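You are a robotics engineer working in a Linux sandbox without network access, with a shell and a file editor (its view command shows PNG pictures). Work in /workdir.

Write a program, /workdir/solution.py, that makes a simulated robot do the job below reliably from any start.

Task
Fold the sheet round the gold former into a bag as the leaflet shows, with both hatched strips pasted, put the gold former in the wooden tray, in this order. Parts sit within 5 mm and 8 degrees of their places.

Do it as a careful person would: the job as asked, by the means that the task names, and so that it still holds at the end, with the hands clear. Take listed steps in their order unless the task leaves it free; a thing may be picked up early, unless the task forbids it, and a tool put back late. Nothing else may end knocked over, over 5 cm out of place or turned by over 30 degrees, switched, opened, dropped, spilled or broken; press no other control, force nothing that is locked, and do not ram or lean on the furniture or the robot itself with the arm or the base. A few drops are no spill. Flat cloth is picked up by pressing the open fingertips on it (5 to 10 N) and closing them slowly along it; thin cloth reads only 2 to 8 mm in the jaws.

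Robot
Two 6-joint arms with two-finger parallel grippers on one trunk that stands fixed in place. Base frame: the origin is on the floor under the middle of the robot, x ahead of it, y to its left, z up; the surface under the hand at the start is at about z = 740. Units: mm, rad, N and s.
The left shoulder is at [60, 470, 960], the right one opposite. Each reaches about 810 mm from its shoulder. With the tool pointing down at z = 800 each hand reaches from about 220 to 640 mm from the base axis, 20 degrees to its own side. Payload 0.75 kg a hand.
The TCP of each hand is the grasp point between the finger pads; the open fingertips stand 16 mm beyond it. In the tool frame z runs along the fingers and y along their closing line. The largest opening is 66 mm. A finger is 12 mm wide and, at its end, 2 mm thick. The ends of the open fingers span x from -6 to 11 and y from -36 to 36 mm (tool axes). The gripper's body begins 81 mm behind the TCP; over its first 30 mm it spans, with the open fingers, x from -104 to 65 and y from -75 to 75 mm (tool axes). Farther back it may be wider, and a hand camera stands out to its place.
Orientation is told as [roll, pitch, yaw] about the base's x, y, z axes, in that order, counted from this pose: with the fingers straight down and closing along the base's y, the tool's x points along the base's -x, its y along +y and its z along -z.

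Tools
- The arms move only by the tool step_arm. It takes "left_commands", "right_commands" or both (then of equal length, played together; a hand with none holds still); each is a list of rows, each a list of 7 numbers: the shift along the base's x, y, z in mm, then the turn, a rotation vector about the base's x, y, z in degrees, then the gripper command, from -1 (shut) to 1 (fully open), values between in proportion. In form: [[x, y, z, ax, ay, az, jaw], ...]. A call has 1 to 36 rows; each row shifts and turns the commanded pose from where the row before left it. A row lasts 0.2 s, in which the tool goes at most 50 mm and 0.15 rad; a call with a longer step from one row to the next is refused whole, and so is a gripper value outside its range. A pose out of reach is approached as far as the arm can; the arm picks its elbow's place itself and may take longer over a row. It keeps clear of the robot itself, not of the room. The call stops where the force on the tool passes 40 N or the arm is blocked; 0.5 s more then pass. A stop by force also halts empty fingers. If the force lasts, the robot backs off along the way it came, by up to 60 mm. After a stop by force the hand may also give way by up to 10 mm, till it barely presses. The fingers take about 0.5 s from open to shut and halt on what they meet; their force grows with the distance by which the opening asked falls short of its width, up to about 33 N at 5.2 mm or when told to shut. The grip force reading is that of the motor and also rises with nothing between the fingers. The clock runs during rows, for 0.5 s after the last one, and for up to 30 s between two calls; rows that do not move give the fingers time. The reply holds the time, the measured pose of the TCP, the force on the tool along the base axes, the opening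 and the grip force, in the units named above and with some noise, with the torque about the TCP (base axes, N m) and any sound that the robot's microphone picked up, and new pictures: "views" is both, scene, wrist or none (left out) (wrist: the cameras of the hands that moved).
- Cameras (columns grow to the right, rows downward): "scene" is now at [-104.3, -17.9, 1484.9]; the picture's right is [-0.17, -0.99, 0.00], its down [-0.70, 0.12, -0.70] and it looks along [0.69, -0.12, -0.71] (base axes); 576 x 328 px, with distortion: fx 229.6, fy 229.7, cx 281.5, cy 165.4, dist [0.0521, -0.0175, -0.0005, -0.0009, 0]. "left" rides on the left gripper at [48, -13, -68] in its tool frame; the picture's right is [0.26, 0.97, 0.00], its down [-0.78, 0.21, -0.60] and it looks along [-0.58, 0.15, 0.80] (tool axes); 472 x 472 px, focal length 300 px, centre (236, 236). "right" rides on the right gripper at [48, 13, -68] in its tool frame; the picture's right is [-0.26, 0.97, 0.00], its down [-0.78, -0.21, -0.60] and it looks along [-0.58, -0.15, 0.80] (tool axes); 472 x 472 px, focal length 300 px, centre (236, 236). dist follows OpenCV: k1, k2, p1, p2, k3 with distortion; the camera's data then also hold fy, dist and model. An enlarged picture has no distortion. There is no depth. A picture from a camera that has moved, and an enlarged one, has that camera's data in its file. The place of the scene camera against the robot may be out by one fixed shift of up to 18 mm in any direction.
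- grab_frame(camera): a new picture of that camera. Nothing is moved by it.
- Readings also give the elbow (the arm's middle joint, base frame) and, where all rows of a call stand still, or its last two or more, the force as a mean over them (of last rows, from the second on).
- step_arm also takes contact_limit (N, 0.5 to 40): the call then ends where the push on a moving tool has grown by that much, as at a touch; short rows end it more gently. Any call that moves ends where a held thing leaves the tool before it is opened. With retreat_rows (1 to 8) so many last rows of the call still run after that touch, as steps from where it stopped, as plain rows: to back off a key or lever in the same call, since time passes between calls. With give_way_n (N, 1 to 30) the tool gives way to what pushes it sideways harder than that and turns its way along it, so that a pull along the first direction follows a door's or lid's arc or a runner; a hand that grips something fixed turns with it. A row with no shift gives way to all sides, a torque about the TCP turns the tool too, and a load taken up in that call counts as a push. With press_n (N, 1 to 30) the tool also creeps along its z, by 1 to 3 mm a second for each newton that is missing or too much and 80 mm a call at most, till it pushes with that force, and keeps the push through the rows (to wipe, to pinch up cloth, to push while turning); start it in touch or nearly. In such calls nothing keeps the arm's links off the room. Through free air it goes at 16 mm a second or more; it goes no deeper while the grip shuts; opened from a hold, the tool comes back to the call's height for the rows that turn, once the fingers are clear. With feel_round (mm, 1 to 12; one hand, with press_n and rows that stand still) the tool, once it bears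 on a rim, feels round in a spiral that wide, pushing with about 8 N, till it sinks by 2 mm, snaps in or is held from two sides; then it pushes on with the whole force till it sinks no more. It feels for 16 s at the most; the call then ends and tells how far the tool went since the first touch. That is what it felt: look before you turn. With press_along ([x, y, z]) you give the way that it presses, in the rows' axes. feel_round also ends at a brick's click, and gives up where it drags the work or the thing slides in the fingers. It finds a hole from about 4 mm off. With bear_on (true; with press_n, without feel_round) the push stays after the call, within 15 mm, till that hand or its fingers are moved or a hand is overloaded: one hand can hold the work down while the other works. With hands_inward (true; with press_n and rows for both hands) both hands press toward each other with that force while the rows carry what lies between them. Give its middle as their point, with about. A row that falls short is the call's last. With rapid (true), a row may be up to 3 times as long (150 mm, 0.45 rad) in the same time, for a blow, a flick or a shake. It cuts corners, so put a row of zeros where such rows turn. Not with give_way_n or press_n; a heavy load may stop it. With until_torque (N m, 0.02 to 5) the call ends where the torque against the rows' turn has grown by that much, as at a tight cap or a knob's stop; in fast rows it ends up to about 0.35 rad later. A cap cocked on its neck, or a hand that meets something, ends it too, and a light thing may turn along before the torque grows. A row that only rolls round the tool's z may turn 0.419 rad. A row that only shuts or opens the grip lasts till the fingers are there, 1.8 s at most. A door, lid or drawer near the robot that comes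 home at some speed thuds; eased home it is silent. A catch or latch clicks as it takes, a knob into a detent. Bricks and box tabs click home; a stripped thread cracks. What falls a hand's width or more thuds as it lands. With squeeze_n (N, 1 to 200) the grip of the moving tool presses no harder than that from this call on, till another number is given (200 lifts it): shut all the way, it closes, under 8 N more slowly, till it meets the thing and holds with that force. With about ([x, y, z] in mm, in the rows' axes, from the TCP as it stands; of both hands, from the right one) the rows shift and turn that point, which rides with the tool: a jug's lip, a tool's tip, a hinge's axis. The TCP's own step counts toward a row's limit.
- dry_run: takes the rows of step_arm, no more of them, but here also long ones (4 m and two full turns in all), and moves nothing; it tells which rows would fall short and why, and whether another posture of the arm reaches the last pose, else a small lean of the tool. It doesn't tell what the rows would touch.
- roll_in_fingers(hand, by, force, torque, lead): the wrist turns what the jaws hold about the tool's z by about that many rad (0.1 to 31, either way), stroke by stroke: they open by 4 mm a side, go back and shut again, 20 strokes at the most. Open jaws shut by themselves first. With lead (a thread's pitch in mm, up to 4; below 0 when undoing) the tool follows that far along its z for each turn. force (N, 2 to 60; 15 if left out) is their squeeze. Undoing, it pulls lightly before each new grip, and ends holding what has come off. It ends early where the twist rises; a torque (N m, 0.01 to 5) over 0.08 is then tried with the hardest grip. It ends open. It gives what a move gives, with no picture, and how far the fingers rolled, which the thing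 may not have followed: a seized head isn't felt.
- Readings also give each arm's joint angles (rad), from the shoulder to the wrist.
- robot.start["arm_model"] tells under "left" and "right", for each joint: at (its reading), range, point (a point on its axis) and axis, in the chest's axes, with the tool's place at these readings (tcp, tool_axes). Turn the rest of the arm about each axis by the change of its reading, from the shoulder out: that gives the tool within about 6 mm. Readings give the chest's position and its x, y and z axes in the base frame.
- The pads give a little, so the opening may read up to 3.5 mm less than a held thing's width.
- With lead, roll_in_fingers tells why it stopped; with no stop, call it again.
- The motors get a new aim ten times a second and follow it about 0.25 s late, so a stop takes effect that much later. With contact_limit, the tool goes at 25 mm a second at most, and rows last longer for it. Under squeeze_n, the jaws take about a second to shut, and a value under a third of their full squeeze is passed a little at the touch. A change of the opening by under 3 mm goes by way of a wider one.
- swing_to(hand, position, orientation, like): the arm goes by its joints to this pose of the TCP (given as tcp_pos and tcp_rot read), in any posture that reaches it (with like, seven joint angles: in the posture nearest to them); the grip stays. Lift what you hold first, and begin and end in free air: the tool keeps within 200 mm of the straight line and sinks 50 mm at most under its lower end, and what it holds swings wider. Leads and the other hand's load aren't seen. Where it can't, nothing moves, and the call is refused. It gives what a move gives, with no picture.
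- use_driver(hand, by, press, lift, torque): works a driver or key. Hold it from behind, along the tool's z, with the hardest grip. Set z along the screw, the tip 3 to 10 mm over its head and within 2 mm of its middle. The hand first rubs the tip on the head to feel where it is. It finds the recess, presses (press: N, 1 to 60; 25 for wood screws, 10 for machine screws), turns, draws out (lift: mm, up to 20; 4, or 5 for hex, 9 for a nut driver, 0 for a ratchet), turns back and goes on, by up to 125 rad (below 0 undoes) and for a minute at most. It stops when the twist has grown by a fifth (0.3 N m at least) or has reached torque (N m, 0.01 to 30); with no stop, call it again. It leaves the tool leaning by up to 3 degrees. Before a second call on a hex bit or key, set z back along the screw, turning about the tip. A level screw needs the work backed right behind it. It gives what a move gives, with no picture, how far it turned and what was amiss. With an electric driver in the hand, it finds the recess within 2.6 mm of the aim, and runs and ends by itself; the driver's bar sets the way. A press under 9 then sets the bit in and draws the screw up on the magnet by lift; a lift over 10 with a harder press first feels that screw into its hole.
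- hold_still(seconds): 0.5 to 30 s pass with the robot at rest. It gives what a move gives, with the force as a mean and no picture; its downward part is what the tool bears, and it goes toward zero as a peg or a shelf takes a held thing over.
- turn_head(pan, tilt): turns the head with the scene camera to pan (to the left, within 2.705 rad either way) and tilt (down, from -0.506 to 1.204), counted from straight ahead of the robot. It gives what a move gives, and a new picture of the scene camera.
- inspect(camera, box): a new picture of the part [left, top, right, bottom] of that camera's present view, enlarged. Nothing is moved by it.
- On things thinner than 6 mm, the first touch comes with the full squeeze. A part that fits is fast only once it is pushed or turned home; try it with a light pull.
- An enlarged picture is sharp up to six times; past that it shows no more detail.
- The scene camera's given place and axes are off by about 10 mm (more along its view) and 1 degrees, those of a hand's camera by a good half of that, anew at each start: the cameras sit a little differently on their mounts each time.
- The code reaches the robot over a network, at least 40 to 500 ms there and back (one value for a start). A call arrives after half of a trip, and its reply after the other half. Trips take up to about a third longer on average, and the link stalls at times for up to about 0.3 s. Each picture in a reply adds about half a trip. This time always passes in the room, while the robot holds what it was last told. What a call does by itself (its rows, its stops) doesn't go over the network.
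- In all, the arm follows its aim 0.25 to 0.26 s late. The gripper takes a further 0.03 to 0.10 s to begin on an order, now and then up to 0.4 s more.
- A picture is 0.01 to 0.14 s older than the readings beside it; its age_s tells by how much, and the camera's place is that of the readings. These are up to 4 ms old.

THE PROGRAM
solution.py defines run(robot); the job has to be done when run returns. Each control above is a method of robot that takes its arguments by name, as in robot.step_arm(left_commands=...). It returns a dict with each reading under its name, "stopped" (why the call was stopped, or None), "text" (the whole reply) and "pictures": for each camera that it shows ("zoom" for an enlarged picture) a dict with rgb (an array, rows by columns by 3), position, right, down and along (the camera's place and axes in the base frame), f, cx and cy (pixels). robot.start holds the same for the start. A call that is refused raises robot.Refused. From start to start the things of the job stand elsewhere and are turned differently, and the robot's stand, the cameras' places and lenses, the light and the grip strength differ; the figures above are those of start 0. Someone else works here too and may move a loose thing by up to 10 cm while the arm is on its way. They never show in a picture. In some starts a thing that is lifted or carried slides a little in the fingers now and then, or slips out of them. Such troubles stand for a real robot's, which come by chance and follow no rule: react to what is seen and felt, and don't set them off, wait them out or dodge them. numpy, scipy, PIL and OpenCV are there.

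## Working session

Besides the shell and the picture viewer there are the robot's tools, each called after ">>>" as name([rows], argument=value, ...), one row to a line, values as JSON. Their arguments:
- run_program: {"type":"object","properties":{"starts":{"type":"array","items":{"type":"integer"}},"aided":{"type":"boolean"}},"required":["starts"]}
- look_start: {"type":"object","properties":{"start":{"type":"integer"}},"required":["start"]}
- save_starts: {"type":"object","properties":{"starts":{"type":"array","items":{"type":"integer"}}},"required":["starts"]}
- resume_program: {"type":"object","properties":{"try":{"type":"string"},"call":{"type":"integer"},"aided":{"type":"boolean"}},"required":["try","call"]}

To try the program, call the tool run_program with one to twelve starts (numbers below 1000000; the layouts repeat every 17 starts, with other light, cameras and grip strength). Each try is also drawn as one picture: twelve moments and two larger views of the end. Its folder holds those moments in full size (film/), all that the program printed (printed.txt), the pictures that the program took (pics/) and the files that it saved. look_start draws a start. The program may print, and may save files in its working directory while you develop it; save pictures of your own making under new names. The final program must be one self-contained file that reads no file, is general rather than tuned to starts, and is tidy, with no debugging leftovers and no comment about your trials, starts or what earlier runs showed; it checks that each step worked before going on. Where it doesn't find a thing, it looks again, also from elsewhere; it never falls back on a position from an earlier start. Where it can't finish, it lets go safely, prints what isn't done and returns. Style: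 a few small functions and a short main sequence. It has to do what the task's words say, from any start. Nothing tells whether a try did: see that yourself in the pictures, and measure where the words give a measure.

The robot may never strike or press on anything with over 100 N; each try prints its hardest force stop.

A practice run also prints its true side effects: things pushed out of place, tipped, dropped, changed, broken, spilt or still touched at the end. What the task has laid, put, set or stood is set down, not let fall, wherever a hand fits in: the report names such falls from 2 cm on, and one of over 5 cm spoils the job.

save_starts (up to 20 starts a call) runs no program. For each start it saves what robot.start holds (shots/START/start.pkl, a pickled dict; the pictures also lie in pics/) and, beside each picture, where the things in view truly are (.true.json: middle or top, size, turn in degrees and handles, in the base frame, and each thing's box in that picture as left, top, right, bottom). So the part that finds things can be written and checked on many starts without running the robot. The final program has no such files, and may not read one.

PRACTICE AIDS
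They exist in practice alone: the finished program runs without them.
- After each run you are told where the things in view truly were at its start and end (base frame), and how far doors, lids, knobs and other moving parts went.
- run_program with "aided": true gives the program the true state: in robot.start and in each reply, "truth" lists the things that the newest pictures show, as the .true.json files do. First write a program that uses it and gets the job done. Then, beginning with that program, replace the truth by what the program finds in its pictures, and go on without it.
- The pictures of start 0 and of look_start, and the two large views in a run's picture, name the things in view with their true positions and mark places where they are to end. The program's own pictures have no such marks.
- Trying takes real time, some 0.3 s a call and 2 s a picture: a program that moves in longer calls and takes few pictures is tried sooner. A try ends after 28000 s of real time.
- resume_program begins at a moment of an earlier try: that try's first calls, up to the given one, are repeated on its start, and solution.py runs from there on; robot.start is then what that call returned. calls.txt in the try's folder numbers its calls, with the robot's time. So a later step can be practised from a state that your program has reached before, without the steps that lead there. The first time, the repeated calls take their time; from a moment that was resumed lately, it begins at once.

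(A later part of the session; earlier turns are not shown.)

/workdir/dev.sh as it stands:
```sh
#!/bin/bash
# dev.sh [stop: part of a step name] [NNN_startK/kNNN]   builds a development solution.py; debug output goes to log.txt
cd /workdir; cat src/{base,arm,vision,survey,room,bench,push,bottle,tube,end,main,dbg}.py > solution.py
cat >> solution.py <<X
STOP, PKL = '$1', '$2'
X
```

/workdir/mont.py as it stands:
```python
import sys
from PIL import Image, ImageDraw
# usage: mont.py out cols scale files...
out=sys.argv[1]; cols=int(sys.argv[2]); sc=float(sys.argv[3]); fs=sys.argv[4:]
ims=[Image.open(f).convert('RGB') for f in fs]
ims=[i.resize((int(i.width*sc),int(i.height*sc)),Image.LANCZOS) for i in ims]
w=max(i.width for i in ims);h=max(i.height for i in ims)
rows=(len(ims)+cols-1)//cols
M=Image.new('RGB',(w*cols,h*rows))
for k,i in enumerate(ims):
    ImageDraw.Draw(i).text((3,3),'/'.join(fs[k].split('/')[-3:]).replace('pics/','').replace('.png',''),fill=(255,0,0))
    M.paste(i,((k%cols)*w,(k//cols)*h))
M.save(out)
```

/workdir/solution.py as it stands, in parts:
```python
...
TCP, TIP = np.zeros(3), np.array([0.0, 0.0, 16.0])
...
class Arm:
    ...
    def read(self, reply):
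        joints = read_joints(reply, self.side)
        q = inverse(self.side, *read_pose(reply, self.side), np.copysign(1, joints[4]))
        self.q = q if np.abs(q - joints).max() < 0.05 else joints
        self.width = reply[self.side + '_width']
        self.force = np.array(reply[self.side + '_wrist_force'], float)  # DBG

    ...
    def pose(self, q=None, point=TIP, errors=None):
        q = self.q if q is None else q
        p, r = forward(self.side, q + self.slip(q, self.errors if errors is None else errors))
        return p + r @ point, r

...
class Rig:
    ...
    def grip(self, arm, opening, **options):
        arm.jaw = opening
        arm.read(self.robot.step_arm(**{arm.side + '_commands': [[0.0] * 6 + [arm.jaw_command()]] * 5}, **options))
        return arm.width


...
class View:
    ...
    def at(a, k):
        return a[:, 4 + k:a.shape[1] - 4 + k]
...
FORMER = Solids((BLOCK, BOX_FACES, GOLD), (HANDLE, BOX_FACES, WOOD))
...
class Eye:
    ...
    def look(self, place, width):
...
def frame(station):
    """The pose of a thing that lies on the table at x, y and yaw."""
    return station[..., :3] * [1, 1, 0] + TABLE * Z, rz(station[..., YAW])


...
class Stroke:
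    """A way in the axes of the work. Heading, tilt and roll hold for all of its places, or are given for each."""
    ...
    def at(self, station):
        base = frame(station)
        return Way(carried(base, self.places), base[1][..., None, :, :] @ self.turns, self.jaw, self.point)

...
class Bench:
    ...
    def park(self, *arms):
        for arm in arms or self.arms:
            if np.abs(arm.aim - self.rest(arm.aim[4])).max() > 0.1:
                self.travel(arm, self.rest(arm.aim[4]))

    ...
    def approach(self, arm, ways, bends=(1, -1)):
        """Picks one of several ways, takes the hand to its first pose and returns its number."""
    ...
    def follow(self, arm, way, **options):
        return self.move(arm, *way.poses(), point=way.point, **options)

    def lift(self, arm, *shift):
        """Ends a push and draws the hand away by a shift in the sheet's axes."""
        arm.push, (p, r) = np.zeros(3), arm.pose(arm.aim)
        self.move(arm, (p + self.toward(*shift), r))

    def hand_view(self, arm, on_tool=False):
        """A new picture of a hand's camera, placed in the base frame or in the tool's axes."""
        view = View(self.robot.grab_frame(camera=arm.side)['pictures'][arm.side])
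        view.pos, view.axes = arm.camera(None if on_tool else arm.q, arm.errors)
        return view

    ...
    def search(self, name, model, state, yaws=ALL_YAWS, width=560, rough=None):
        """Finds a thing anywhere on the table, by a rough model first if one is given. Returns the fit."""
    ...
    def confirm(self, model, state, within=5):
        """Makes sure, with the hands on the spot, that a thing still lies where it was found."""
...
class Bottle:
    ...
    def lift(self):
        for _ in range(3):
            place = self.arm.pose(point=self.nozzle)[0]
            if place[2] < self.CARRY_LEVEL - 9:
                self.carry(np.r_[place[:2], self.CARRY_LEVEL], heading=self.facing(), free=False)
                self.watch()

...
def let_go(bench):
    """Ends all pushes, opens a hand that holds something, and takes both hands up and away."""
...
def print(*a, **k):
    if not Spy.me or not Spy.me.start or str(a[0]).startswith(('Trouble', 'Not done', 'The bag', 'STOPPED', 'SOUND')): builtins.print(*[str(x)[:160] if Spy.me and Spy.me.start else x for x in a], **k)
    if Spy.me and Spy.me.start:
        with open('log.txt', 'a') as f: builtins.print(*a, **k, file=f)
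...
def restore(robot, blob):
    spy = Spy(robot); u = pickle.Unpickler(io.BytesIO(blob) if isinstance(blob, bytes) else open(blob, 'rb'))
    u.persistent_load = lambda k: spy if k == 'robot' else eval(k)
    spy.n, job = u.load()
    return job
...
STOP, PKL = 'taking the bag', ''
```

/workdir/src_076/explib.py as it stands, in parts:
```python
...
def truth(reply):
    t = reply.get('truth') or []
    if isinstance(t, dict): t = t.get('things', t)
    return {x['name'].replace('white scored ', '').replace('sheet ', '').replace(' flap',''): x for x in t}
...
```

>>> run_program(starts=[205,208], aided=true)

```text
start 205: the program ran to its end; ended at 794 s after 327 calls; force stops 0; side effects: none; picture: runs/078_start205/film.png
truly, at the start (base frame, mm): white scored sheet middle [397.0, 165.0, 740.0], turned -63.0 degrees; gold former middle [427.0, 180.0, 765.0], turned -63.0 degrees; tray top [438.0, -116.0, 745.0], turned -68.0 degrees; paste bottle middle [430.0, 430.0, 821.0], turned -90.0 degrees; white scored sheet left back flap middle [340.0, 279.0, 760.0], turned to 6.4 degrees (shut 90.0, open 0.0); white scored sheet left side flap middle [364.0, 232.0, 745.0], turned to 11.4 degrees (shut 90.0, open 0.0); white scored sheet left point flap middle [254.0, 234.0, 759.0], turned to -0.0 degrees (shut 90.0, open 0.0); white scored sheet left tuck flap middle [281.0, 190.0, 745.0], turned to -0.0 degrees (shut 90.0, open 0.0); white scored sheet right point flap middle [369.0, 8.0, 759.0], turned to -0.0 degrees (shut 90.0, open 0.0); white scored sheet bottom flap middle [305.0, 118.0, 748.0], turned to 19.9 degrees (shut 90.0, open 0.0); white scored sheet right side flap middle [432.0, 98.0, 746.0], turned to 11.4 degrees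 (shut 90.0, open 0.0); white scored sheet right tuck flap middle [349.0, 56.0, 746.0], turned to -0.0 degrees (shut 90.0, open 0.0); wooden tray middle [438.0, -116.0, 750.0], turned -68.0 degrees; white scored sheet right back flap middle [456.0, 50.0, 760.0], turned to 6.4 degrees (shut 90.0, open 0.0); leaflet middle [738.0, 136.0, 873.0], turned -89.0 degrees
truly, at the end (base frame, mm): white scored sheet middle [341.0, 283.0, 740.0], turned -176.0 degrees; gold former middle [358.0, 73.0, 764.0], turned -177.0 degrees; tray top [438.0, -116.0, 745.0], turned -68.0 degrees; paste bottle middle [430.0, 431.0, 821.0], turned -89.0 degrees; white scored sheet left point flap middle [356.0, 365.0, 774.0], turned to 90.0 degrees (shut 90.0, open 0.0); white scored sheet right point flap middle [314.0, 362.0, 776.0], turned to 90.0 degrees (shut 90.0, open 0.0); white scored sheet left tuck flap middle [371.0, 365.0, 765.0], turned to 89.3 degrees (shut 90.0, open 0.0); white scored sheet bottom flap middle [335.0, 364.0, 763.0], turned to 90.5 degrees (shut 90.0, open 0.0); white scored sheet left back flap middle [360.0, 284.0, 790.0], turned to 89.9 degrees (shut 90.0, open 0.0); white scored sheet right tuck flap middle [299.0, 359.0, 766.0], turned to 89.3 degrees (shut 90.0, open 0.0); white scored sheet right back flap middle [322.0, 281.0, 791.0], turned to 90.1 degrees (shut 90.0, open 0.0); white scored sheet left side flap middle [390.0, 285.0, 766.0], turned to 90.9 degrees (shut 90.0, open 0.0); white scored sheet right side flap middle [291.0, 279.0, 766.0], turned to 90.8 degrees (shut 90.0, open 0.0)
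truly, parts that move: white scored sheet left back flap turns from 90 (shut) to 0 (open) degrees: 6.4 at the start, 6.4 to 90 on the way, 89.9 at the end; white scored sheet left side flap turns from 90 (shut) to 0 (open) degrees: 11.4 at the start, 11.4 to 91.1 on the way, 90.9 at the end; white scored sheet left point flap turns from 90 (shut) to 0 (open) degrees: -0 at the start, -0 to 90.6 on the way, 90 at the end; white scored sheet left tuck flap turns from 90 (shut) to 0 (open) degrees: -0 at the start, -0 to 89.9 on the way, 89.3 at the end; white scored sheet right point flap turns from 90 (shut) to 0 (open) degrees: -0 at the start, -0 to 90.5 on the way, 90 at the end; white scored sheet bottom flap turns from 90 (shut) to 0 (open) degrees: 19.9 at the start, 16.5 to 90.5 on the way, 90.5 at the end; white scored sheet right side flap turns from 90 (shut) to 0 (open) degrees: 11.4 at the start, 9.8 to 90.8 on the way, 90.8 at the end; white scored sheet right tuck flap turns from 90 (shut) to 0 (open) degrees: -0 at the start, -0 to 89.8 on the way, 89.3 at the end

start 208: the program ran to its end; ended at 724 s after 320 calls; force stops 0; side effects: none; picture: runs/078_start208/film.png
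truly, at the start (base frame, mm): white scored sheet middle [348.0, 166.0, 740.0], turned -94.0 degrees; gold former middle [381.0, 163.0, 765.0], turned -94.0 degrees; tray top [399.0, -83.0, 745.0], turned -95.0 degrees; white scored sheet left back flap middle [357.0, 293.0, 760.0], turned to 6.4 degrees (shut 90.0, open 0.0); white scored sheet left side flap middle [354.0, 240.0, 745.0], turned to 11.4 degrees (shut 90.0, open 0.0); white scored sheet left point flap middle [261.0, 298.0, 759.0], turned to -0.0 degrees (shut 90.0, open 0.0); white scored sheet left tuck flap middle [261.0, 246.0, 745.0], turned to -0.0 degrees (shut 90.0, open 0.0); white scored sheet bottom flap middle [245.0, 173.0, 748.0], turned to 19.9 degrees (shut 90.0, open 0.0); white scored sheet right back flap middle [340.0, 36.0, 760.0], turned to 6.4 degrees (shut 90.0, open 0.0); paste bottle middle [430.0, 430.0, 821.0], turned -90.0 degrees; white scored sheet right side flap middle [344.0, 90.0, 746.0], turned to 11.4 degrees (shut 90.0, open 0.0); wooden tray middle [399.0, -83.0, 750.0], turned -95.0 degrees; white scored sheet right point flap middle [243.0, 45.0, 759.0], turned to -0.0 degrees (shut 90.0, open 0.0); white scored sheet right tuck flap middle [251.0, 97.0, 746.0], turned to -0.0 degrees (shut 90.0, open 0.0); leaflet middle [764.0, 250.0, 873.0], turned -101.0 degrees
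truly, at the end (base frame, mm): white scored sheet middle [303.0, 356.0, 740.0], turned -172.0 degrees; gold former middle [344.0, 144.0, 764.0], turned -171.0 degrees; tray top [396.0, -63.0, 745.0], turned -101.0 degrees; paste bottle middle [430.0, 431.0, 821.0], turned -89.0 degrees; white scored sheet left point flap middle [313.0, 438.0, 774.0], turned to 90.1 degrees (shut 90.0, open 0.0); white scored sheet left back flap middle [323.0, 358.0, 790.0], turned to 90.6 degrees (shut 90.0, open 0.0); white scored sheet left tuck flap middle [328.0, 439.0, 765.0], turned to 89.3 degrees (shut 90.0, open 0.0); white scored sheet right back flap middle [285.0, 353.0, 791.0], turned to 89.4 degrees (shut 90.0, open 0.0); white scored sheet right point flap middle [272.0, 432.0, 776.0], turned to 90.1 degrees (shut 90.0, open 0.0); white scored sheet bottom flap middle [292.0, 437.0, 763.0], turned to 90.5 degrees (shut 90.0, open 0.0); white scored sheet left side flap middle [353.0, 362.0, 766.0], turned to 90.2 degrees (shut 90.0, open 0.0); white scored sheet right tuck flap middle [257.0, 429.0, 766.0], turned to 89.3 degrees (shut 90.0, open 0.0); white scored sheet right side flap middle [255.0, 348.0, 766.0], turned to 91.5 degrees (shut 90.0, open 0.0)
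truly, parts that move: white scored sheet left back flap turns from 90 (shut) to 0 (open) degrees: 6.4 at the start, 6.4 to 90.9 on the way, 90.6 at the end; white scored sheet left side flap turns from 90 (shut) to 0 (open) degrees: 11.4 at the start, 11.4 to 90.6 on the way, 90.2 at the end; white scored sheet left point flap turns from 90 (shut) to 0 (open) degrees: -0 at the start, -0 to 90.6 on the way, 90.1 at the end; white scored sheet left tuck flap turns from 90 (shut) to 0 (open) degrees: -0 at the start, -0 to 89.9 on the way, 89.3 at the end; white scored sheet bottom flap turns from 90 (shut) to 0 (open) degrees: 19.9 at the start, 15.4 to 90.5 on the way, 90.5 at the end; white scored sheet right back flap turns from 90 (shut) to 0 (open) degrees: 6.4 at the start, 5.1 to 89.8 on the way, 89.4 at the end; white scored sheet right side flap turns from 90 (shut) to 0 (open) degrees: 11.4 at the start, 8.8 to 91.7 on the way, 91.5 at the end; white scored sheet right point flap turns from 90 (shut) to 0 (open) degrees: -0 at the start, -0 to 90.5 on the way, 90.1 at the end
```

```bash
cd /workdir; grep -hE 'stage' runs/078_*/log.txt | cut -c1-100; grep -vE 'stage|nozzle|scan|blue|^    *-?[0-9]+ \[|tip|seen' runs/078_start208/log.txt | cut -c1-150; ls runs/078_start205/*.pkl; ls runs/078_start208/*.jpg | xargs -n1 basename | tr '\n' ' '
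```

```text
    stage 34 [-0.5 -0.  -0.4] [0. 0. 0.] [0. 0. 0.]
    stage 24 [0.8 0.1 0.3] [0.4 0.  0.3] [0. 0. 0.]
    stage 13.5 [-1.   0.  -0.3] [-0.2 -0.1  0.1] [0. 0. 0.]
    stage 6.5 [-1.1  0.1 -1. ] [-0.2 -0.1  0.1] [0. 0. 0.]
    stage 1 [ 0.  -0.4 -0.5] [-0.2 -0.1  0.1] [0. 0. 0.]
    stage 34 [0.7 0.1 0. ] [0. 0. 0.] [0. 0. 0.]
    stage 24 [-0.9  0.4 -0.4] [-0.5 -0.1 -0. ] [0. 0. 0.]
    stage 13.5 [-1.4  0.3  0.1] [ 0.1 -0.3  0.2] [0. 0. 0.]
    stage 6.5 [-0.4  0.   0.5] [ 0.1 -0.3  0.2] [0. 0. 0.]
    stage 1 [-1.1 -0.2 -0.5] [ 0.1 -0.3  0.2] [0. 0. 0.]
    stage 34 [ 1.6 -0.3  1.3] [0. 0. 0.] [0. 0. 0.]
    stage 24 [ 0.2  1.  -1.3] [-1.1  0.2 -0.9] [0. 0. 0.]
    stage 13.5 [-1.7 -0.5  0.2] [-1.3 -0.5 -0. ] [0. 0. 0.]
    stage 6.5 [-1.8 -0.8 -0.8] [-1.3 -0.5 -0. ] [0. 0. 0.]
    stage 1 [-2.1 -1.2 -0.4] [-1.3 -0.5 -0. ] [0. 0. 0.]
    stage 34 [-0.3  0.1 -0.9] [0. 0. 0.] [0. 0. 0.]
    stage 24 [-0.7 -0.7 -0.2] [ 0.2 -0.   0.7] [0. 0. 0.]
    stage 13.5 [-0.4 -0.  -1.1] [0.7 0.4 0.8] [0. 0. 0.]
    stage 6.5 [-0.6 -0.2 -0.2] [0.7 0.4 0.8] [0. 0. 0.]
    stage 1 [-0.6 -1.3  0. ] [0.7 0.4 0.8] [0. 0. 0.]
   search holder 0.88 [405.  437.2   0. ] fit 0.62 61 [407.6 441.3   0. ]
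   search tray 0.96 [381.9 -74.8  -5. ] fit 0.92 80 [383.1 -73.9  -4.1]
== look_round t=5 11 6 11 6 0 0 0 0 20 | sheet [348. 166.   0.] -4 t0 | former [347.3 163.    0. ] -4 t0   (8)
   search sheet 0.86 [330.8 176.4   0. ] fit 0.94 400 [329.2 176.4  -3.3]
0.95 [-3.9 18.4 -5.2] 0.81 [-2.4 11.8 -5.2] 0.93 [ 0.6  3.7 -0.9] 0.81 [ 0.8  0.7 -0.9] 0.9 [ 1. -0. -0.] 0.82 [-0.4  0.1 -0.8] 0.8 [ 1.9 -1.6  2.1] 0
   confirm 0.93 391 [-0.1 -0.1  0. ]
   search sheet 0.87 [347.3 163.7  -5. ] fit 0.94 398 [344.7 161.5  -4. ]
0.93 [-12.    7.7  -0.4] 0.95 [ 2.4 -9.9 -3. ] 0.93 [-0.5 -1.9 -0.7] 0.97 [-1.7 -2.9 -0.9] 0.92 [ 0.9 -0.5 -0.3] 0.84 [2.1 0.4 0.8] 0.88 [-0.4 -0.1 -0
   confirm 0.94 396 [-0.1 -1.5  0. ]
== gauging arms and cameras t=142 11 6 11 6 0 0 0 0 20 | sheet [ 0.3 -1.4  0. ] -0 t0 | former [-0.2 -2.3  0. ] -0 t0   (39)
   search holder 0.93 [426.2 428.6   0. ] fit 0.62 61 [427.9 430.8   0. ]
   search tray 0.98 [401.2 -84.5  -5. ] fit 0.98 88 [401.4 -83.9  -4.4]
   search sheet 0.87 [350.2 168.1  -5. ] fit 0.94 391 [347.8 166.   -3.5]
   stations 11.6257840285881 8.6257840285881 7 [4.7]
== lay_out_sheet t=147 11 6 11 6 0 0 0 0 20 | sheet [0.2 0.  0. ] -0 t0 | former [-0.4 -1.   0. ] -0 t0   (49)
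   search holder 0.93 [426.2 429.    0. ] fit 0.61 60 [427.8 430.8   0. ]
   band [437.7 422.3 854. ]
   confirm 0.93 387 [-0.1 -0.2  0. ]
   back {'name': 'paste bottle', 'centre': [429.0, 431.0, 821.0], 'size': [38.0, 38.0, 126.0], 'yaw': -90.0, 'tilt': 0, 'foot_top_z': [758.0, 884.0]}
== pasting the side strip t=220 11 6 11 5 0 0 0 0 20 | sheet [0.2 0.  0. ] -0 t0 | former [-0.4 -1.   0. ] -0 t0   (92)
   confirm 0.92 341 [-0.3 -0.2 -0. ]
released t=253 46 7 48 7 0 0 0 0 20 | sheet [ 0.3 -2.   0. ] -0 t0 | former [ 0.7 -1.9  0. ] -0 t0   (101)
== raising the sides t=253 46 7 48 7 0 0 0 0 20 | sheet [ 0.3 -2.   0. ] -0 t0 | former [ 0.7 -1.9  0. ] -0 t0   (102)
   confirm 0.74 315 [ 0.1 -1.9  0.1]
   mouth 84
== closing the back seam t=311 90 90 91 90 0 0 0 0 20 | sheet [ 0.3 -2.   0. ] -0 t0 | former [ 0.7 -1.9  0. ] -0 t0   (118)
   search tray 0.97 [398.1 -64.8 -10. ] fit 1.0 105 [398.2 -64.2 -10.7]
   search sheet 0.77 [348.3 159.3   0. ] fit 0.74 161 [348.7 164.6  -3.2]
   stations -3.7148734307808127 -6.714873430780813 27 [-44.4]
   plan 3 [317.7 181.1 -87.2] [0. 6. 3. 5.]
   confirm 0.62 68 [-0.3  0.1  0.2]
   pushed by left to [366.5 218.7 -33.2]
   confirm 1.0 106 [ 0.   0.2 -0.2]
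   tray bare 0.0
   search sheet 0.76 [365.4 210.1 -30. ] fit 0.74 179 [369.2 217.2 -33.9]
   stations -3.7148734307808127 -7.214873430780813 28 [-152.8]
   plan 2 [320.  180.2 -87.9] [0.8 0.  5.  8. ]
   confirm 0.75 180 [ 0.1 -0.1  0. ]
   pushed by left to [308.5 179.2 -81.9]
   confirm 0.98 101 [-0.1 -0.1 -0. ]
   tray bare 0.0
   search sheet 0.82 [306.1 173.  -80. ] fit 0.74 163 [309.  176.  -81.4]
   stations -3.7148734307808127 -7.714873430780813 34 [-9.]
   plan 1 [338.7 180.5 -81.4] [0. 0. 1. 3.]
   confirm 0.71 115 [ 0.1 -0.  -0.1]
   pushed by left to [338.7 180.5 -81.4]
   confirm 1.0 107 [-0.   0.1 -0.1]
   tray bare 0.0
   search sheet 0.82 [337.4 175.5 -80. ] fit 0.74 162 [340.  178.5 -81.8]
   stations -3.7148734307808127 -8.214873430780813 45 [-4.]
   confirm 0.73 160 [0.1 0.  0. ]
== hold_tube t=401 90 91 92 89 0 0 0 0 20 | sheet [ 0.3 -1.   1. ] -0 t0 | former [0.1 0.2 0. ] -0 t0   (158)
== folding tucks and points t=497 90 91 92 89 81 84 72 78 20 | sheet [ 1.5 -3.2  1. ] 0 t0 | former [ 1.2 -2.6  0. ] 0 t0   (202)
   search holder 0.92 [426.6 428.2   0. ] fit 0.62 61 [427.8 430.7   0. ]
   band [436.2 422.7 854. ]
   confirm 0.82 192 [-2.7 -2.   1.4]
   back {'name': 'paste bottle', 'centre': [430.0, 431.0, 821.0], 'size': [38.0, 38.0, 126.0], 'yaw': -89.0, 'tilt': 0, 'foot_top_z': [758.0, 884.0]}
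== pasting and closing the bottom t=628 90 91 92 89 89 89 90 90 90 | sheet [ 2.3 -1.8  0. ] -0 t0 | former [ 1.  -1.3  0. ] -0 t0   (267)
   mouth 83
   mouth -77
== taking the bag off the former t=709 90 91 92 89 89 89 90 90 90 | sheet [-183.5   -9.4    0. ] -0 t0 | former [-1.5 -0.1  2. ] 1 t0   (315)
runs/078_start205/k009.pkl
runs/078_start205/k039.pkl
runs/078_start205/k067.pkl
runs/078_start205/k107.pkl
runs/078_start205/k117.pkl
runs/078_start205/k133.pkl
runs/078_start205/k173.pkl
runs/078_start205/k222.pkl
runs/078_start205/k276.pkl
runs/078_start205/k323.pkl
v005_holder.jpg v007_tray.jpg v008_Tlook_round.jpg v011_sheet.jpg v029_sheet.jpg v039_Tgauging.jpg v044_holder.jpg v046_tray.jpg v048_sheet.jpg v049_Tlay_out_sheet.jpg v052_holder.jpg v073_paste.jpg v092_Tpasting.jpg v101_Treleased.jpg v102_Traising.jpg v118_Tclosing.jpg v123_tray.jpg v125_sheet.jpg v134_sheet.jpg v143_sheet.jpg v152_sheet.jpg v158_Thold_tube.jpg v170_flap8.jpg v171_Tseen.jpg v180_flap12.jpg v181_Tseen.jpg v189_flap9.jpg v190_Tseen.jpg v198_flap13.jpg v199_Tseen.jpg v202_Tfolding.jpg v205_holder.jpg v225_paste.jpg v253_flap14.jpg v254_Tseen.jpg v263_flap14.jpg v264_Tseen.jpg v267_Tpasting.jpg v281_Toff.jpg v312_Toff.jpg v315_Ttaking.jpg 
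```

```bash
cd /workdir && ./dev.sh '' 078_start205/k323 && cat >> solution.py <<'E'
def run(robot):
    b = restore(robot, '/workdir/runs/' + PKL + '.pkl'); let_go(b); A = b.right
    def T():
        v = b.eye.look(A.pose()[0], 560); t = b.robot.truth['gold former']; cv2.imwrite(f'v{b.robot.n}.jpg', v.rgb[..., ::-1]); return f"{t['tilt']}/{t['foot_top_z'][0] - 740:.0f}"
    try:
      for u, z, tilt, roll in ((114, 26, 10, 0), (114, 20, 10, 0), (112, 31, 10, 0), (108, 36, 10, 0), (110, 26, 27, 0), (108, 21, 35, 0)):
        f = b.search('former', FORMER, b.work[:3]).state
        way = Stroke([(u, 0, 80), (u, 0, z)] + [(u - 191 + np.sqrt(191 ** 2 - h * h), 0, z + h) for h in (32, 70, 110, 140)], 180, tilt, roll, 55, TCP).at(f)
        b.approach(A, [way[:2]]); b.follow(A, way[1:2], within=1.5); w = b.grip(A, 0); out = [T(), b.robot.last['right_finger_force']]
        for k in range(2, 6):
            try: b.follow(A, way[k:k + 1])
            except Trouble as e: out.append(str(e)); break
            out.append(T())
            if b.robot.truth['gold former']['foot_top_z'][0] > 765: break
        b.robot.hold_still(seconds=5); out.append(T()); b.hand_view(A)
        builtins.print(u, z, tilt, roll, w, *out)
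        b.follow(A, way[k - 1:0:-1], free=False); b.grip(A, 55); b.lift(A, 0, 0, 60); b.park(A)
    except Exception: builtins.print(traceback.format_exc()[-900:])
E
```

```text
(no output)
```

>>> resume_program(try="078_start205", call=323, aided=true)

```text
start 205: the program ran to its end; ended at 811 s after 12 calls; force stops 0; side effects: bg former is still touched; picture: runs/079_start205/film.png
truly, at the start (base frame, mm): white scored sheet middle [397.0, 165.0, 740.0], turned -63.0 degrees; gold former middle [427.0, 180.0, 765.0], turned -63.0 degrees; tray top [438.0, -116.0, 745.0], turned -68.0 degrees; paste bottle middle [430.0, 430.0, 821.0], turned -90.0 degrees; white scored sheet left back flap middle [340.0, 279.0, 760.0], turned to 6.4 degrees (shut 90.0, open 0.0); white scored sheet left side flap middle [364.0, 232.0, 745.0], turned to 11.4 degrees (shut 90.0, open 0.0); white scored sheet left point flap middle [254.0, 234.0, 759.0], turned to -0.0 degrees (shut 90.0, open 0.0); white scored sheet left tuck flap middle [281.0, 190.0, 745.0], turned to -0.0 degrees (shut 90.0, open 0.0); white scored sheet right point flap middle [369.0, 8.0, 759.0], turned to -0.0 degrees (shut 90.0, open 0.0); white scored sheet bottom flap middle [305.0, 118.0, 748.0], turned to 19.9 degrees (shut 90.0, open 0.0); white scored sheet right side flap middle [432.0, 98.0, 746.0], turned to 11.4 degrees (shut 90.0, open 0.0); white scored sheet right tuck flap middle [349.0, 56.0, 746.0], turned to -0.0 degrees (shut 90.0, open 0.0); wooden tray middle [438.0, -116.0, 750.0], turned -68.0 degrees; white scored sheet right back flap middle [456.0, 50.0, 760.0], turned to 6.4 degrees (shut 90.0, open 0.0); leaflet middle [738.0, 136.0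, 873.0], turned -89.0 degrees
truly, at the end (base frame, mm): white scored sheet middle [342.0, 287.0, 740.0], turned -175.0 degrees; gold former middle [331.0, 86.0, 778.0], turned -164.0 degrees; tray top [438.0, -116.0, 745.0], turned -68.0 degrees; wooden tray middle [438.0, -116.0, 750.0], turned -68.0 degrees; paste bottle middle [430.0, 431.0, 821.0], turned -89.0 degrees; white scored sheet left back flap middle [360.0, 288.0, 790.0], turned to 89.9 degrees (shut 90.0, open 0.0); white scored sheet right back flap middle [323.0, 285.0, 791.0], turned to 90.1 degrees (shut 90.0, open 0.0); white scored sheet left side flap middle [391.0, 290.0, 766.0], turned to 90.9 degrees (shut 90.0, open 0.0); white scored sheet right side flap middle [292.0, 282.0, 766.0], turned to 90.8 degrees (shut 90.0, open 0.0); leaflet middle [738.0, 136.0, 873.0], turned -89.0 degrees
truly, parts that move: white scored sheet left back flap turns from 90 (shut) to 0 (open) degrees: 6.4 at the start, 6.4 to 90 on the way, 89.9 at the end; white scored sheet left side flap turns from 90 (shut) to 0 (open) degrees: 11.4 at the start, 11.4 to 91.1 on the way, 90.9 at the end; white scored sheet left point flap turns from 90 (shut) to 0 (open) degrees: -0 at the start, -0 to 90.6 on the way, 90 at the end; white scored sheet left tuck flap turns from 90 (shut) to 0 (open) degrees: -0 at the start, -0 to 89.9 on the way, 89.3 at the end; white scored sheet right point flap turns from 90 (shut) to 0 (open) degrees: -0 at the start, -0 to 90.5 on the way, 90 at the end; white scored sheet bottom flap turns from 90 (shut) to 0 (open) degrees: 19.9 at the start, 16.5 to 90.5 on the way, 90.5 at the end; white scored sheet right side flap turns from 90 (shut) to 0 (open) degrees: 11.4 at the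 start, 9.8 to 90.8 on the way, 90.8 at the end; white scored sheet right tuck flap turns from 90 (shut) to 0 (open) degrees: -0 at the start, -0 to 89.8 on the way, 89.3 at the end
Traceback (most recent call last):
  File "solution.py", line 1966, in run
    b.approach(A, [way[:2]]); b.follow(A, way[1:2], within=1.5); w = b.grip(A, 0); out = [T(), b.robot.last['right_finger_force']]
                                                                                               ~~~~~~~~~~~~^^^^^^^^^^^^^^^^^^^^^^
KeyError: 'right_finger_force'
```

```bash
cd /workdir && sed -i "s/out = \[T(), b.robot.last\['right_finger_force'\]\]/out = [b.robot.last['right_finger_force'], T()]/" solution.py; cat runs/079_start205/log.txt | cut -c1-150; ls runs/079_start205/; python mont.py m.png 2 1 runs/079_start205/v*.jpg
```

```text
   search former 0.93 [351.1 103.2 -85. ] fit 1.0 105 [352.6 104.9 -86.6]
calls.txt
film
film.png
log.txt
pics
printed.txt
solution.py
v329_former.jpg
v329_former.npz
v335.jpg
```

View /workdir/m.png

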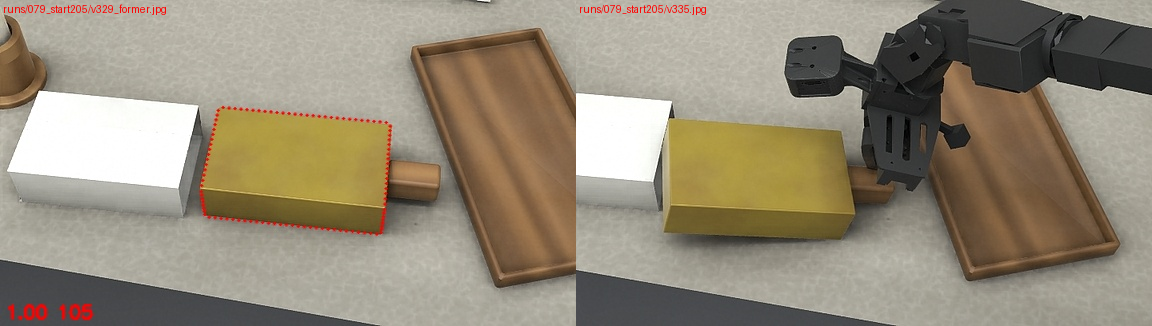

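```bash
cd /workdir && python - <<'E'
s=open('solution.py').read()
s=s.replace("for u, z, tilt, roll in ((114, 26, 10, 0),","for u, z, tilt, roll in ((114, 26, 10, 0), (114, 26, 10, 0),").replace("""        b.approach(A, [way[:2]]); b.follow""","""        b.approach(A, [way[:2]])
        try: b.confirm(FORMER, f)
        except Trouble: builtins.print('moved'); b.park(A); continue
        b.follow""")
open('solution.py','w').write(s); open('exp/droop.py','w').write(s[s.rindex('def run('):])
E
```

```text
(no output)
```

>>> resume_program(try="078_start205", call=323, aided=true)

```text
start 205: the program ran to its end; ended at 1097 s after 141 calls; force stops 0; side effects: none; picture: runs/080_start205/film.png
truly, at the start (base frame, mm): white scored sheet middle [397.0, 165.0, 740.0], turned -63.0 degrees; gold former middle [427.0, 180.0, 765.0], turned -63.0 degrees; tray top [438.0, -116.0, 745.0], turned -68.0 degrees; paste bottle middle [430.0, 430.0, 821.0], turned -90.0 degrees; white scored sheet left back flap middle [340.0, 279.0, 760.0], turned to 6.4 degrees (shut 90.0, open 0.0); white scored sheet left side flap middle [364.0, 232.0, 745.0], turned to 11.4 degrees (shut 90.0, open 0.0); white scored sheet left point flap middle [254.0, 234.0, 759.0], turned to -0.0 degrees (shut 90.0, open 0.0); white scored sheet left tuck flap middle [281.0, 190.0, 745.0], turned to -0.0 degrees (shut 90.0, open 0.0); white scored sheet right point flap middle [369.0, 8.0, 759.0], turned to -0.0 degrees (shut 90.0, open 0.0); white scored sheet bottom flap middle [305.0, 118.0, 748.0], turned to 19.9 degrees (shut 90.0, open 0.0); white scored sheet right side flap middle [432.0, 98.0, 746.0], turned to 11.4 degrees (shut 90.0, open 0.0);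 white scored sheet right tuck flap middle [349.0, 56.0, 746.0], turned to -0.0 degrees (shut 90.0, open 0.0); wooden tray middle [438.0, -116.0, 750.0], turned -68.0 degrees; white scored sheet right back flap middle [456.0, 50.0, 760.0], turned to 6.4 degrees (shut 90.0, open 0.0); leaflet middle [738.0, 136.0, 873.0], turned -89.0 degrees
truly, at the end (base frame, mm): white scored sheet middle [338.0, 309.0, 740.0], turned -179.0 degrees; gold former middle [319.0, 82.0, 764.0], turned -174.0 degrees; tray top [438.0, -116.0, 745.0], turned -68.0 degrees; paste bottle middle [430.0, 431.0, 821.0], turned -89.0 degrees; white scored sheet left back flap middle [357.0, 308.0, 790.0], turned to 89.9 degrees (shut 90.0, open 0.0); white scored sheet right back flap middle [319.0, 307.0, 791.0], turned to 90.1 degrees (shut 90.0, open 0.0); white scored sheet left side flap middle [387.0, 308.0, 766.0], turned to 90.9 degrees (shut 90.0, open 0.0); white scored sheet right side flap middle [288.0, 306.0, 766.0], turned to 90.8 degrees (shut 90.0, open 0.0)
truly, parts that move: white scored sheet left back flap turns from 90 (shut) to 0 (open) degrees: 6.4 at the start, 6.4 to 89.9 on the way, 89.9 at the end; white scored sheet left side flap turns from 90 (shut) to 0 (open) degrees: 11.4 at the start, 11.4 to 90.9 on the way, 90.9 at the end; white scored sheet left point flap turns from 90 (shut) to 0 (open) degrees: -0 at the start, -0 to -0 on the way, -0 at the end; white scored sheet left tuck flap turns from 90 (shut) to 0 (open) degrees: -0 at the start, -0 to -0 on the way, -0 at the end; white scored sheet right point flap turns from 90 (shut) to 0 (open) degrees: -0 at the start, -0 to -0 on the way, -0 at the end; white scored sheet bottom flap turns from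 90 (shut) to 0 (open) degrees: 19.9 at the start, 19.9 to 19.9 on the way, 19.9 at the end; white scored sheet right side flap turns from 90 (shut) to 0 (open) degrees: 11.4 at the start, 11.4 to 90.8 on the way, 90.8 at the end; white scored sheet right tuck flap turns from 90 (shut) to 0 (open) degrees: -0 at the start, -0 to -0 on the way, -0 at the end
moved
114 26 10 0 27.7 20.5 0/0 8/0 21/0 33/6 36/27 36/28
114 20 10 0 27.5 20.0 0/0 9/0 21/0 36/0 52/0 52/0
112 31 10 0 27.5 20.3 0/0 8/0 18/10 20/45 20/46
108 36 10 0 27.5 20.0 0/0 3/19 4/56 4/56
110 26 27 0 27.5 19.4 0/0 9/0 21/0 22/38 22/39
108 21 35 0 27.5 19.6 0/0 10/0 23/0 39/0 51/1 51/2
```

```bash
cd /workdir && python - <<'E'
import re
s=open('solution.py').read()
s=re.sub(r"for u, z, tilt, roll in \(\(114.*\n","for u, z, tilt, roll in ((114, 26, 10, 0), (130, 31, 10, 0), (130, 34, 10, 0), (130, 37, 10, 0), (130, 40, 10, 0), (130, 43, 10, 0), (130, 35, 27, 0), (130, 35, 0, 0), (130, 35, 20, 180)):\n",s)
s=s.replace("out = [b.robot.last['right_finger_force'], T()]","out = [b.robot.last['right_finger_force'], (A.pose(point=TCP)[0] - frame(f)[0]) @ frame(f)[1], T()]")
open('solution.py','w').write(s)
E
```

```text
(no output)
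```

>>> resume_program(try="078_start205", call=323, aided=true)

```text
start 205: the program ran to its end; ended at 1201 s after 188 calls; force stops 0; side effects: none; picture: runs/081_start205/film.png
truly, at the start (base frame, mm): white scored sheet middle [397.0, 165.0, 740.0], turned -63.0 degrees; gold former middle [427.0, 180.0, 765.0], turned -63.0 degrees; tray top [438.0, -116.0, 745.0], turned -68.0 degrees; paste bottle middle [430.0, 430.0, 821.0], turned -90.0 degrees; white scored sheet left back flap middle [340.0, 279.0, 760.0], turned to 6.4 degrees (shut 90.0, open 0.0); white scored sheet left side flap middle [364.0, 232.0, 745.0], turned to 11.4 degrees (shut 90.0, open 0.0); white scored sheet left point flap middle [254.0, 234.0, 759.0], turned to -0.0 degrees (shut 90.0, open 0.0); white scored sheet left tuck flap middle [281.0, 190.0, 745.0], turned to -0.0 degrees (shut 90.0, open 0.0); white scored sheet right point flap middle [369.0, 8.0, 759.0], turned to -0.0 degrees (shut 90.0, open 0.0); white scored sheet bottom flap middle [305.0, 118.0, 748.0], turned to 19.9 degrees (shut 90.0, open 0.0); white scored sheet right side flap middle [432.0, 98.0, 746.0], turned to 11.4 degrees (shut 90.0, open 0.0); white scored sheet right tuck flap middle [349.0, 56.0, 746.0], turned to -0.0 degrees (shut 90.0, open 0.0); wooden tray middle [438.0, -116.0, 750.0], turned -68.0 degrees; white scored sheet right back flap middle [456.0, 50.0, 760.0], turned to 6.4 degrees (shut 90.0, open 0.0); leaflet middle [738.0, 136.0, 873.0], turned -89.0 degrees
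truly, at the end (base frame, mm): white scored sheet middle [338.0, 316.0, 740.0], turned 178.0 degrees; gold former middle [309.0, 88.0, 764.0], turned -171.0 degrees; tray top [438.0, -116.0, 745.0], turned -68.0 degrees; paste bottle middle [430.0, 431.0, 821.0], turned -89.0 degrees; white scored sheet left back flap middle [357.0, 314.0, 790.0], turned to 89.9 degrees (shut 90.0, open 0.0); white scored sheet right back flap middle [319.0, 315.0, 791.0], turned to 90.1 degrees (shut 90.0, open 0.0); white scored sheet left side flap middle [388.0, 313.0, 766.0], turned to 90.9 degrees (shut 90.0, open 0.0); white scored sheet right side flap middle [288.0, 316.0, 766.0], turned to 90.8 degrees (shut 90.0, open 0.0)
truly, parts that move: white scored sheet left back flap turns from 90 (shut) to 0 (open) degrees: 6.4 at the start, 6.4 to 89.9 on the way, 89.9 at the end; white scored sheet left side flap turns from 90 (shut) to 0 (open) degrees: 11.4 at the start, 11.4 to 90.9 on the way, 90.9 at the end; white scored sheet left point flap turns from 90 (shut) to 0 (open) degrees: -0 at the start, -0 to -0 on the way, -0 at the end; white scored sheet left tuck flap turns from 90 (shut) to 0 (open) degrees: -0 at the start, -0 to -0 on the way, -0 at the end; white scored sheet right point flap turns from 90 (shut) to 0 (open) degrees: -0 at the start, -0 to -0 on the way, -0 at the end; white scored sheet bottom flap turns from 90 (shut) to 0 (open) degrees: 19.9 at the start, 19.9 to 19.9 on the way, 19.9 at the end; white scored sheet right side flap turns from 90 (shut) to 0 (open) degrees: 11.4 at the start, 11.4 to 90.8 on the way, 90.8 at the end; white scored sheet right tuck flap turns from 90 (shut) to 0 (open) degrees: -0 at the start, -0 to -0 on the way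, -0 at the end
moved
130 31 10 0 27.7 19.5 [129.7  -1.4  30.7] 0/0 8/0 20/0 32/0 40/9 40/9
130 34 10 0 27.5 20.4 [129.1  -0.5  34.4] 0/0 9/0 20/0 32/0 39/13 39/14
130 37 10 0 27.7 20.2 [129.1  -1.2  36.9] 0/0 8/0 20/0 33/0 35/25 35/26
130 40 10 0 27.5 20.4 [129.6   0.7  40.4] 0/0 8/0 19/0 32/0 34/27 34/29
130 43 10 0 27.7 19.8 [129.6  -0.3  42.9] 0/0 8/0 20/0 32/3 33/31 33/32
130 35 27 0 27.5 20.4 [130.   -0.1  34. ] 0/0 8/0 20/0 33/2 35/27 34/29
130 35 0 0 27.5 19.9 [129.6  -0.1  34.5] 0/0 8/0 20/0 33/0 39/9 39/10
130 35 20 180 27.7 19.9 [129.2  -0.8  34.8] 0/0 8/0 20/0 27/23 28/44 28/45
```

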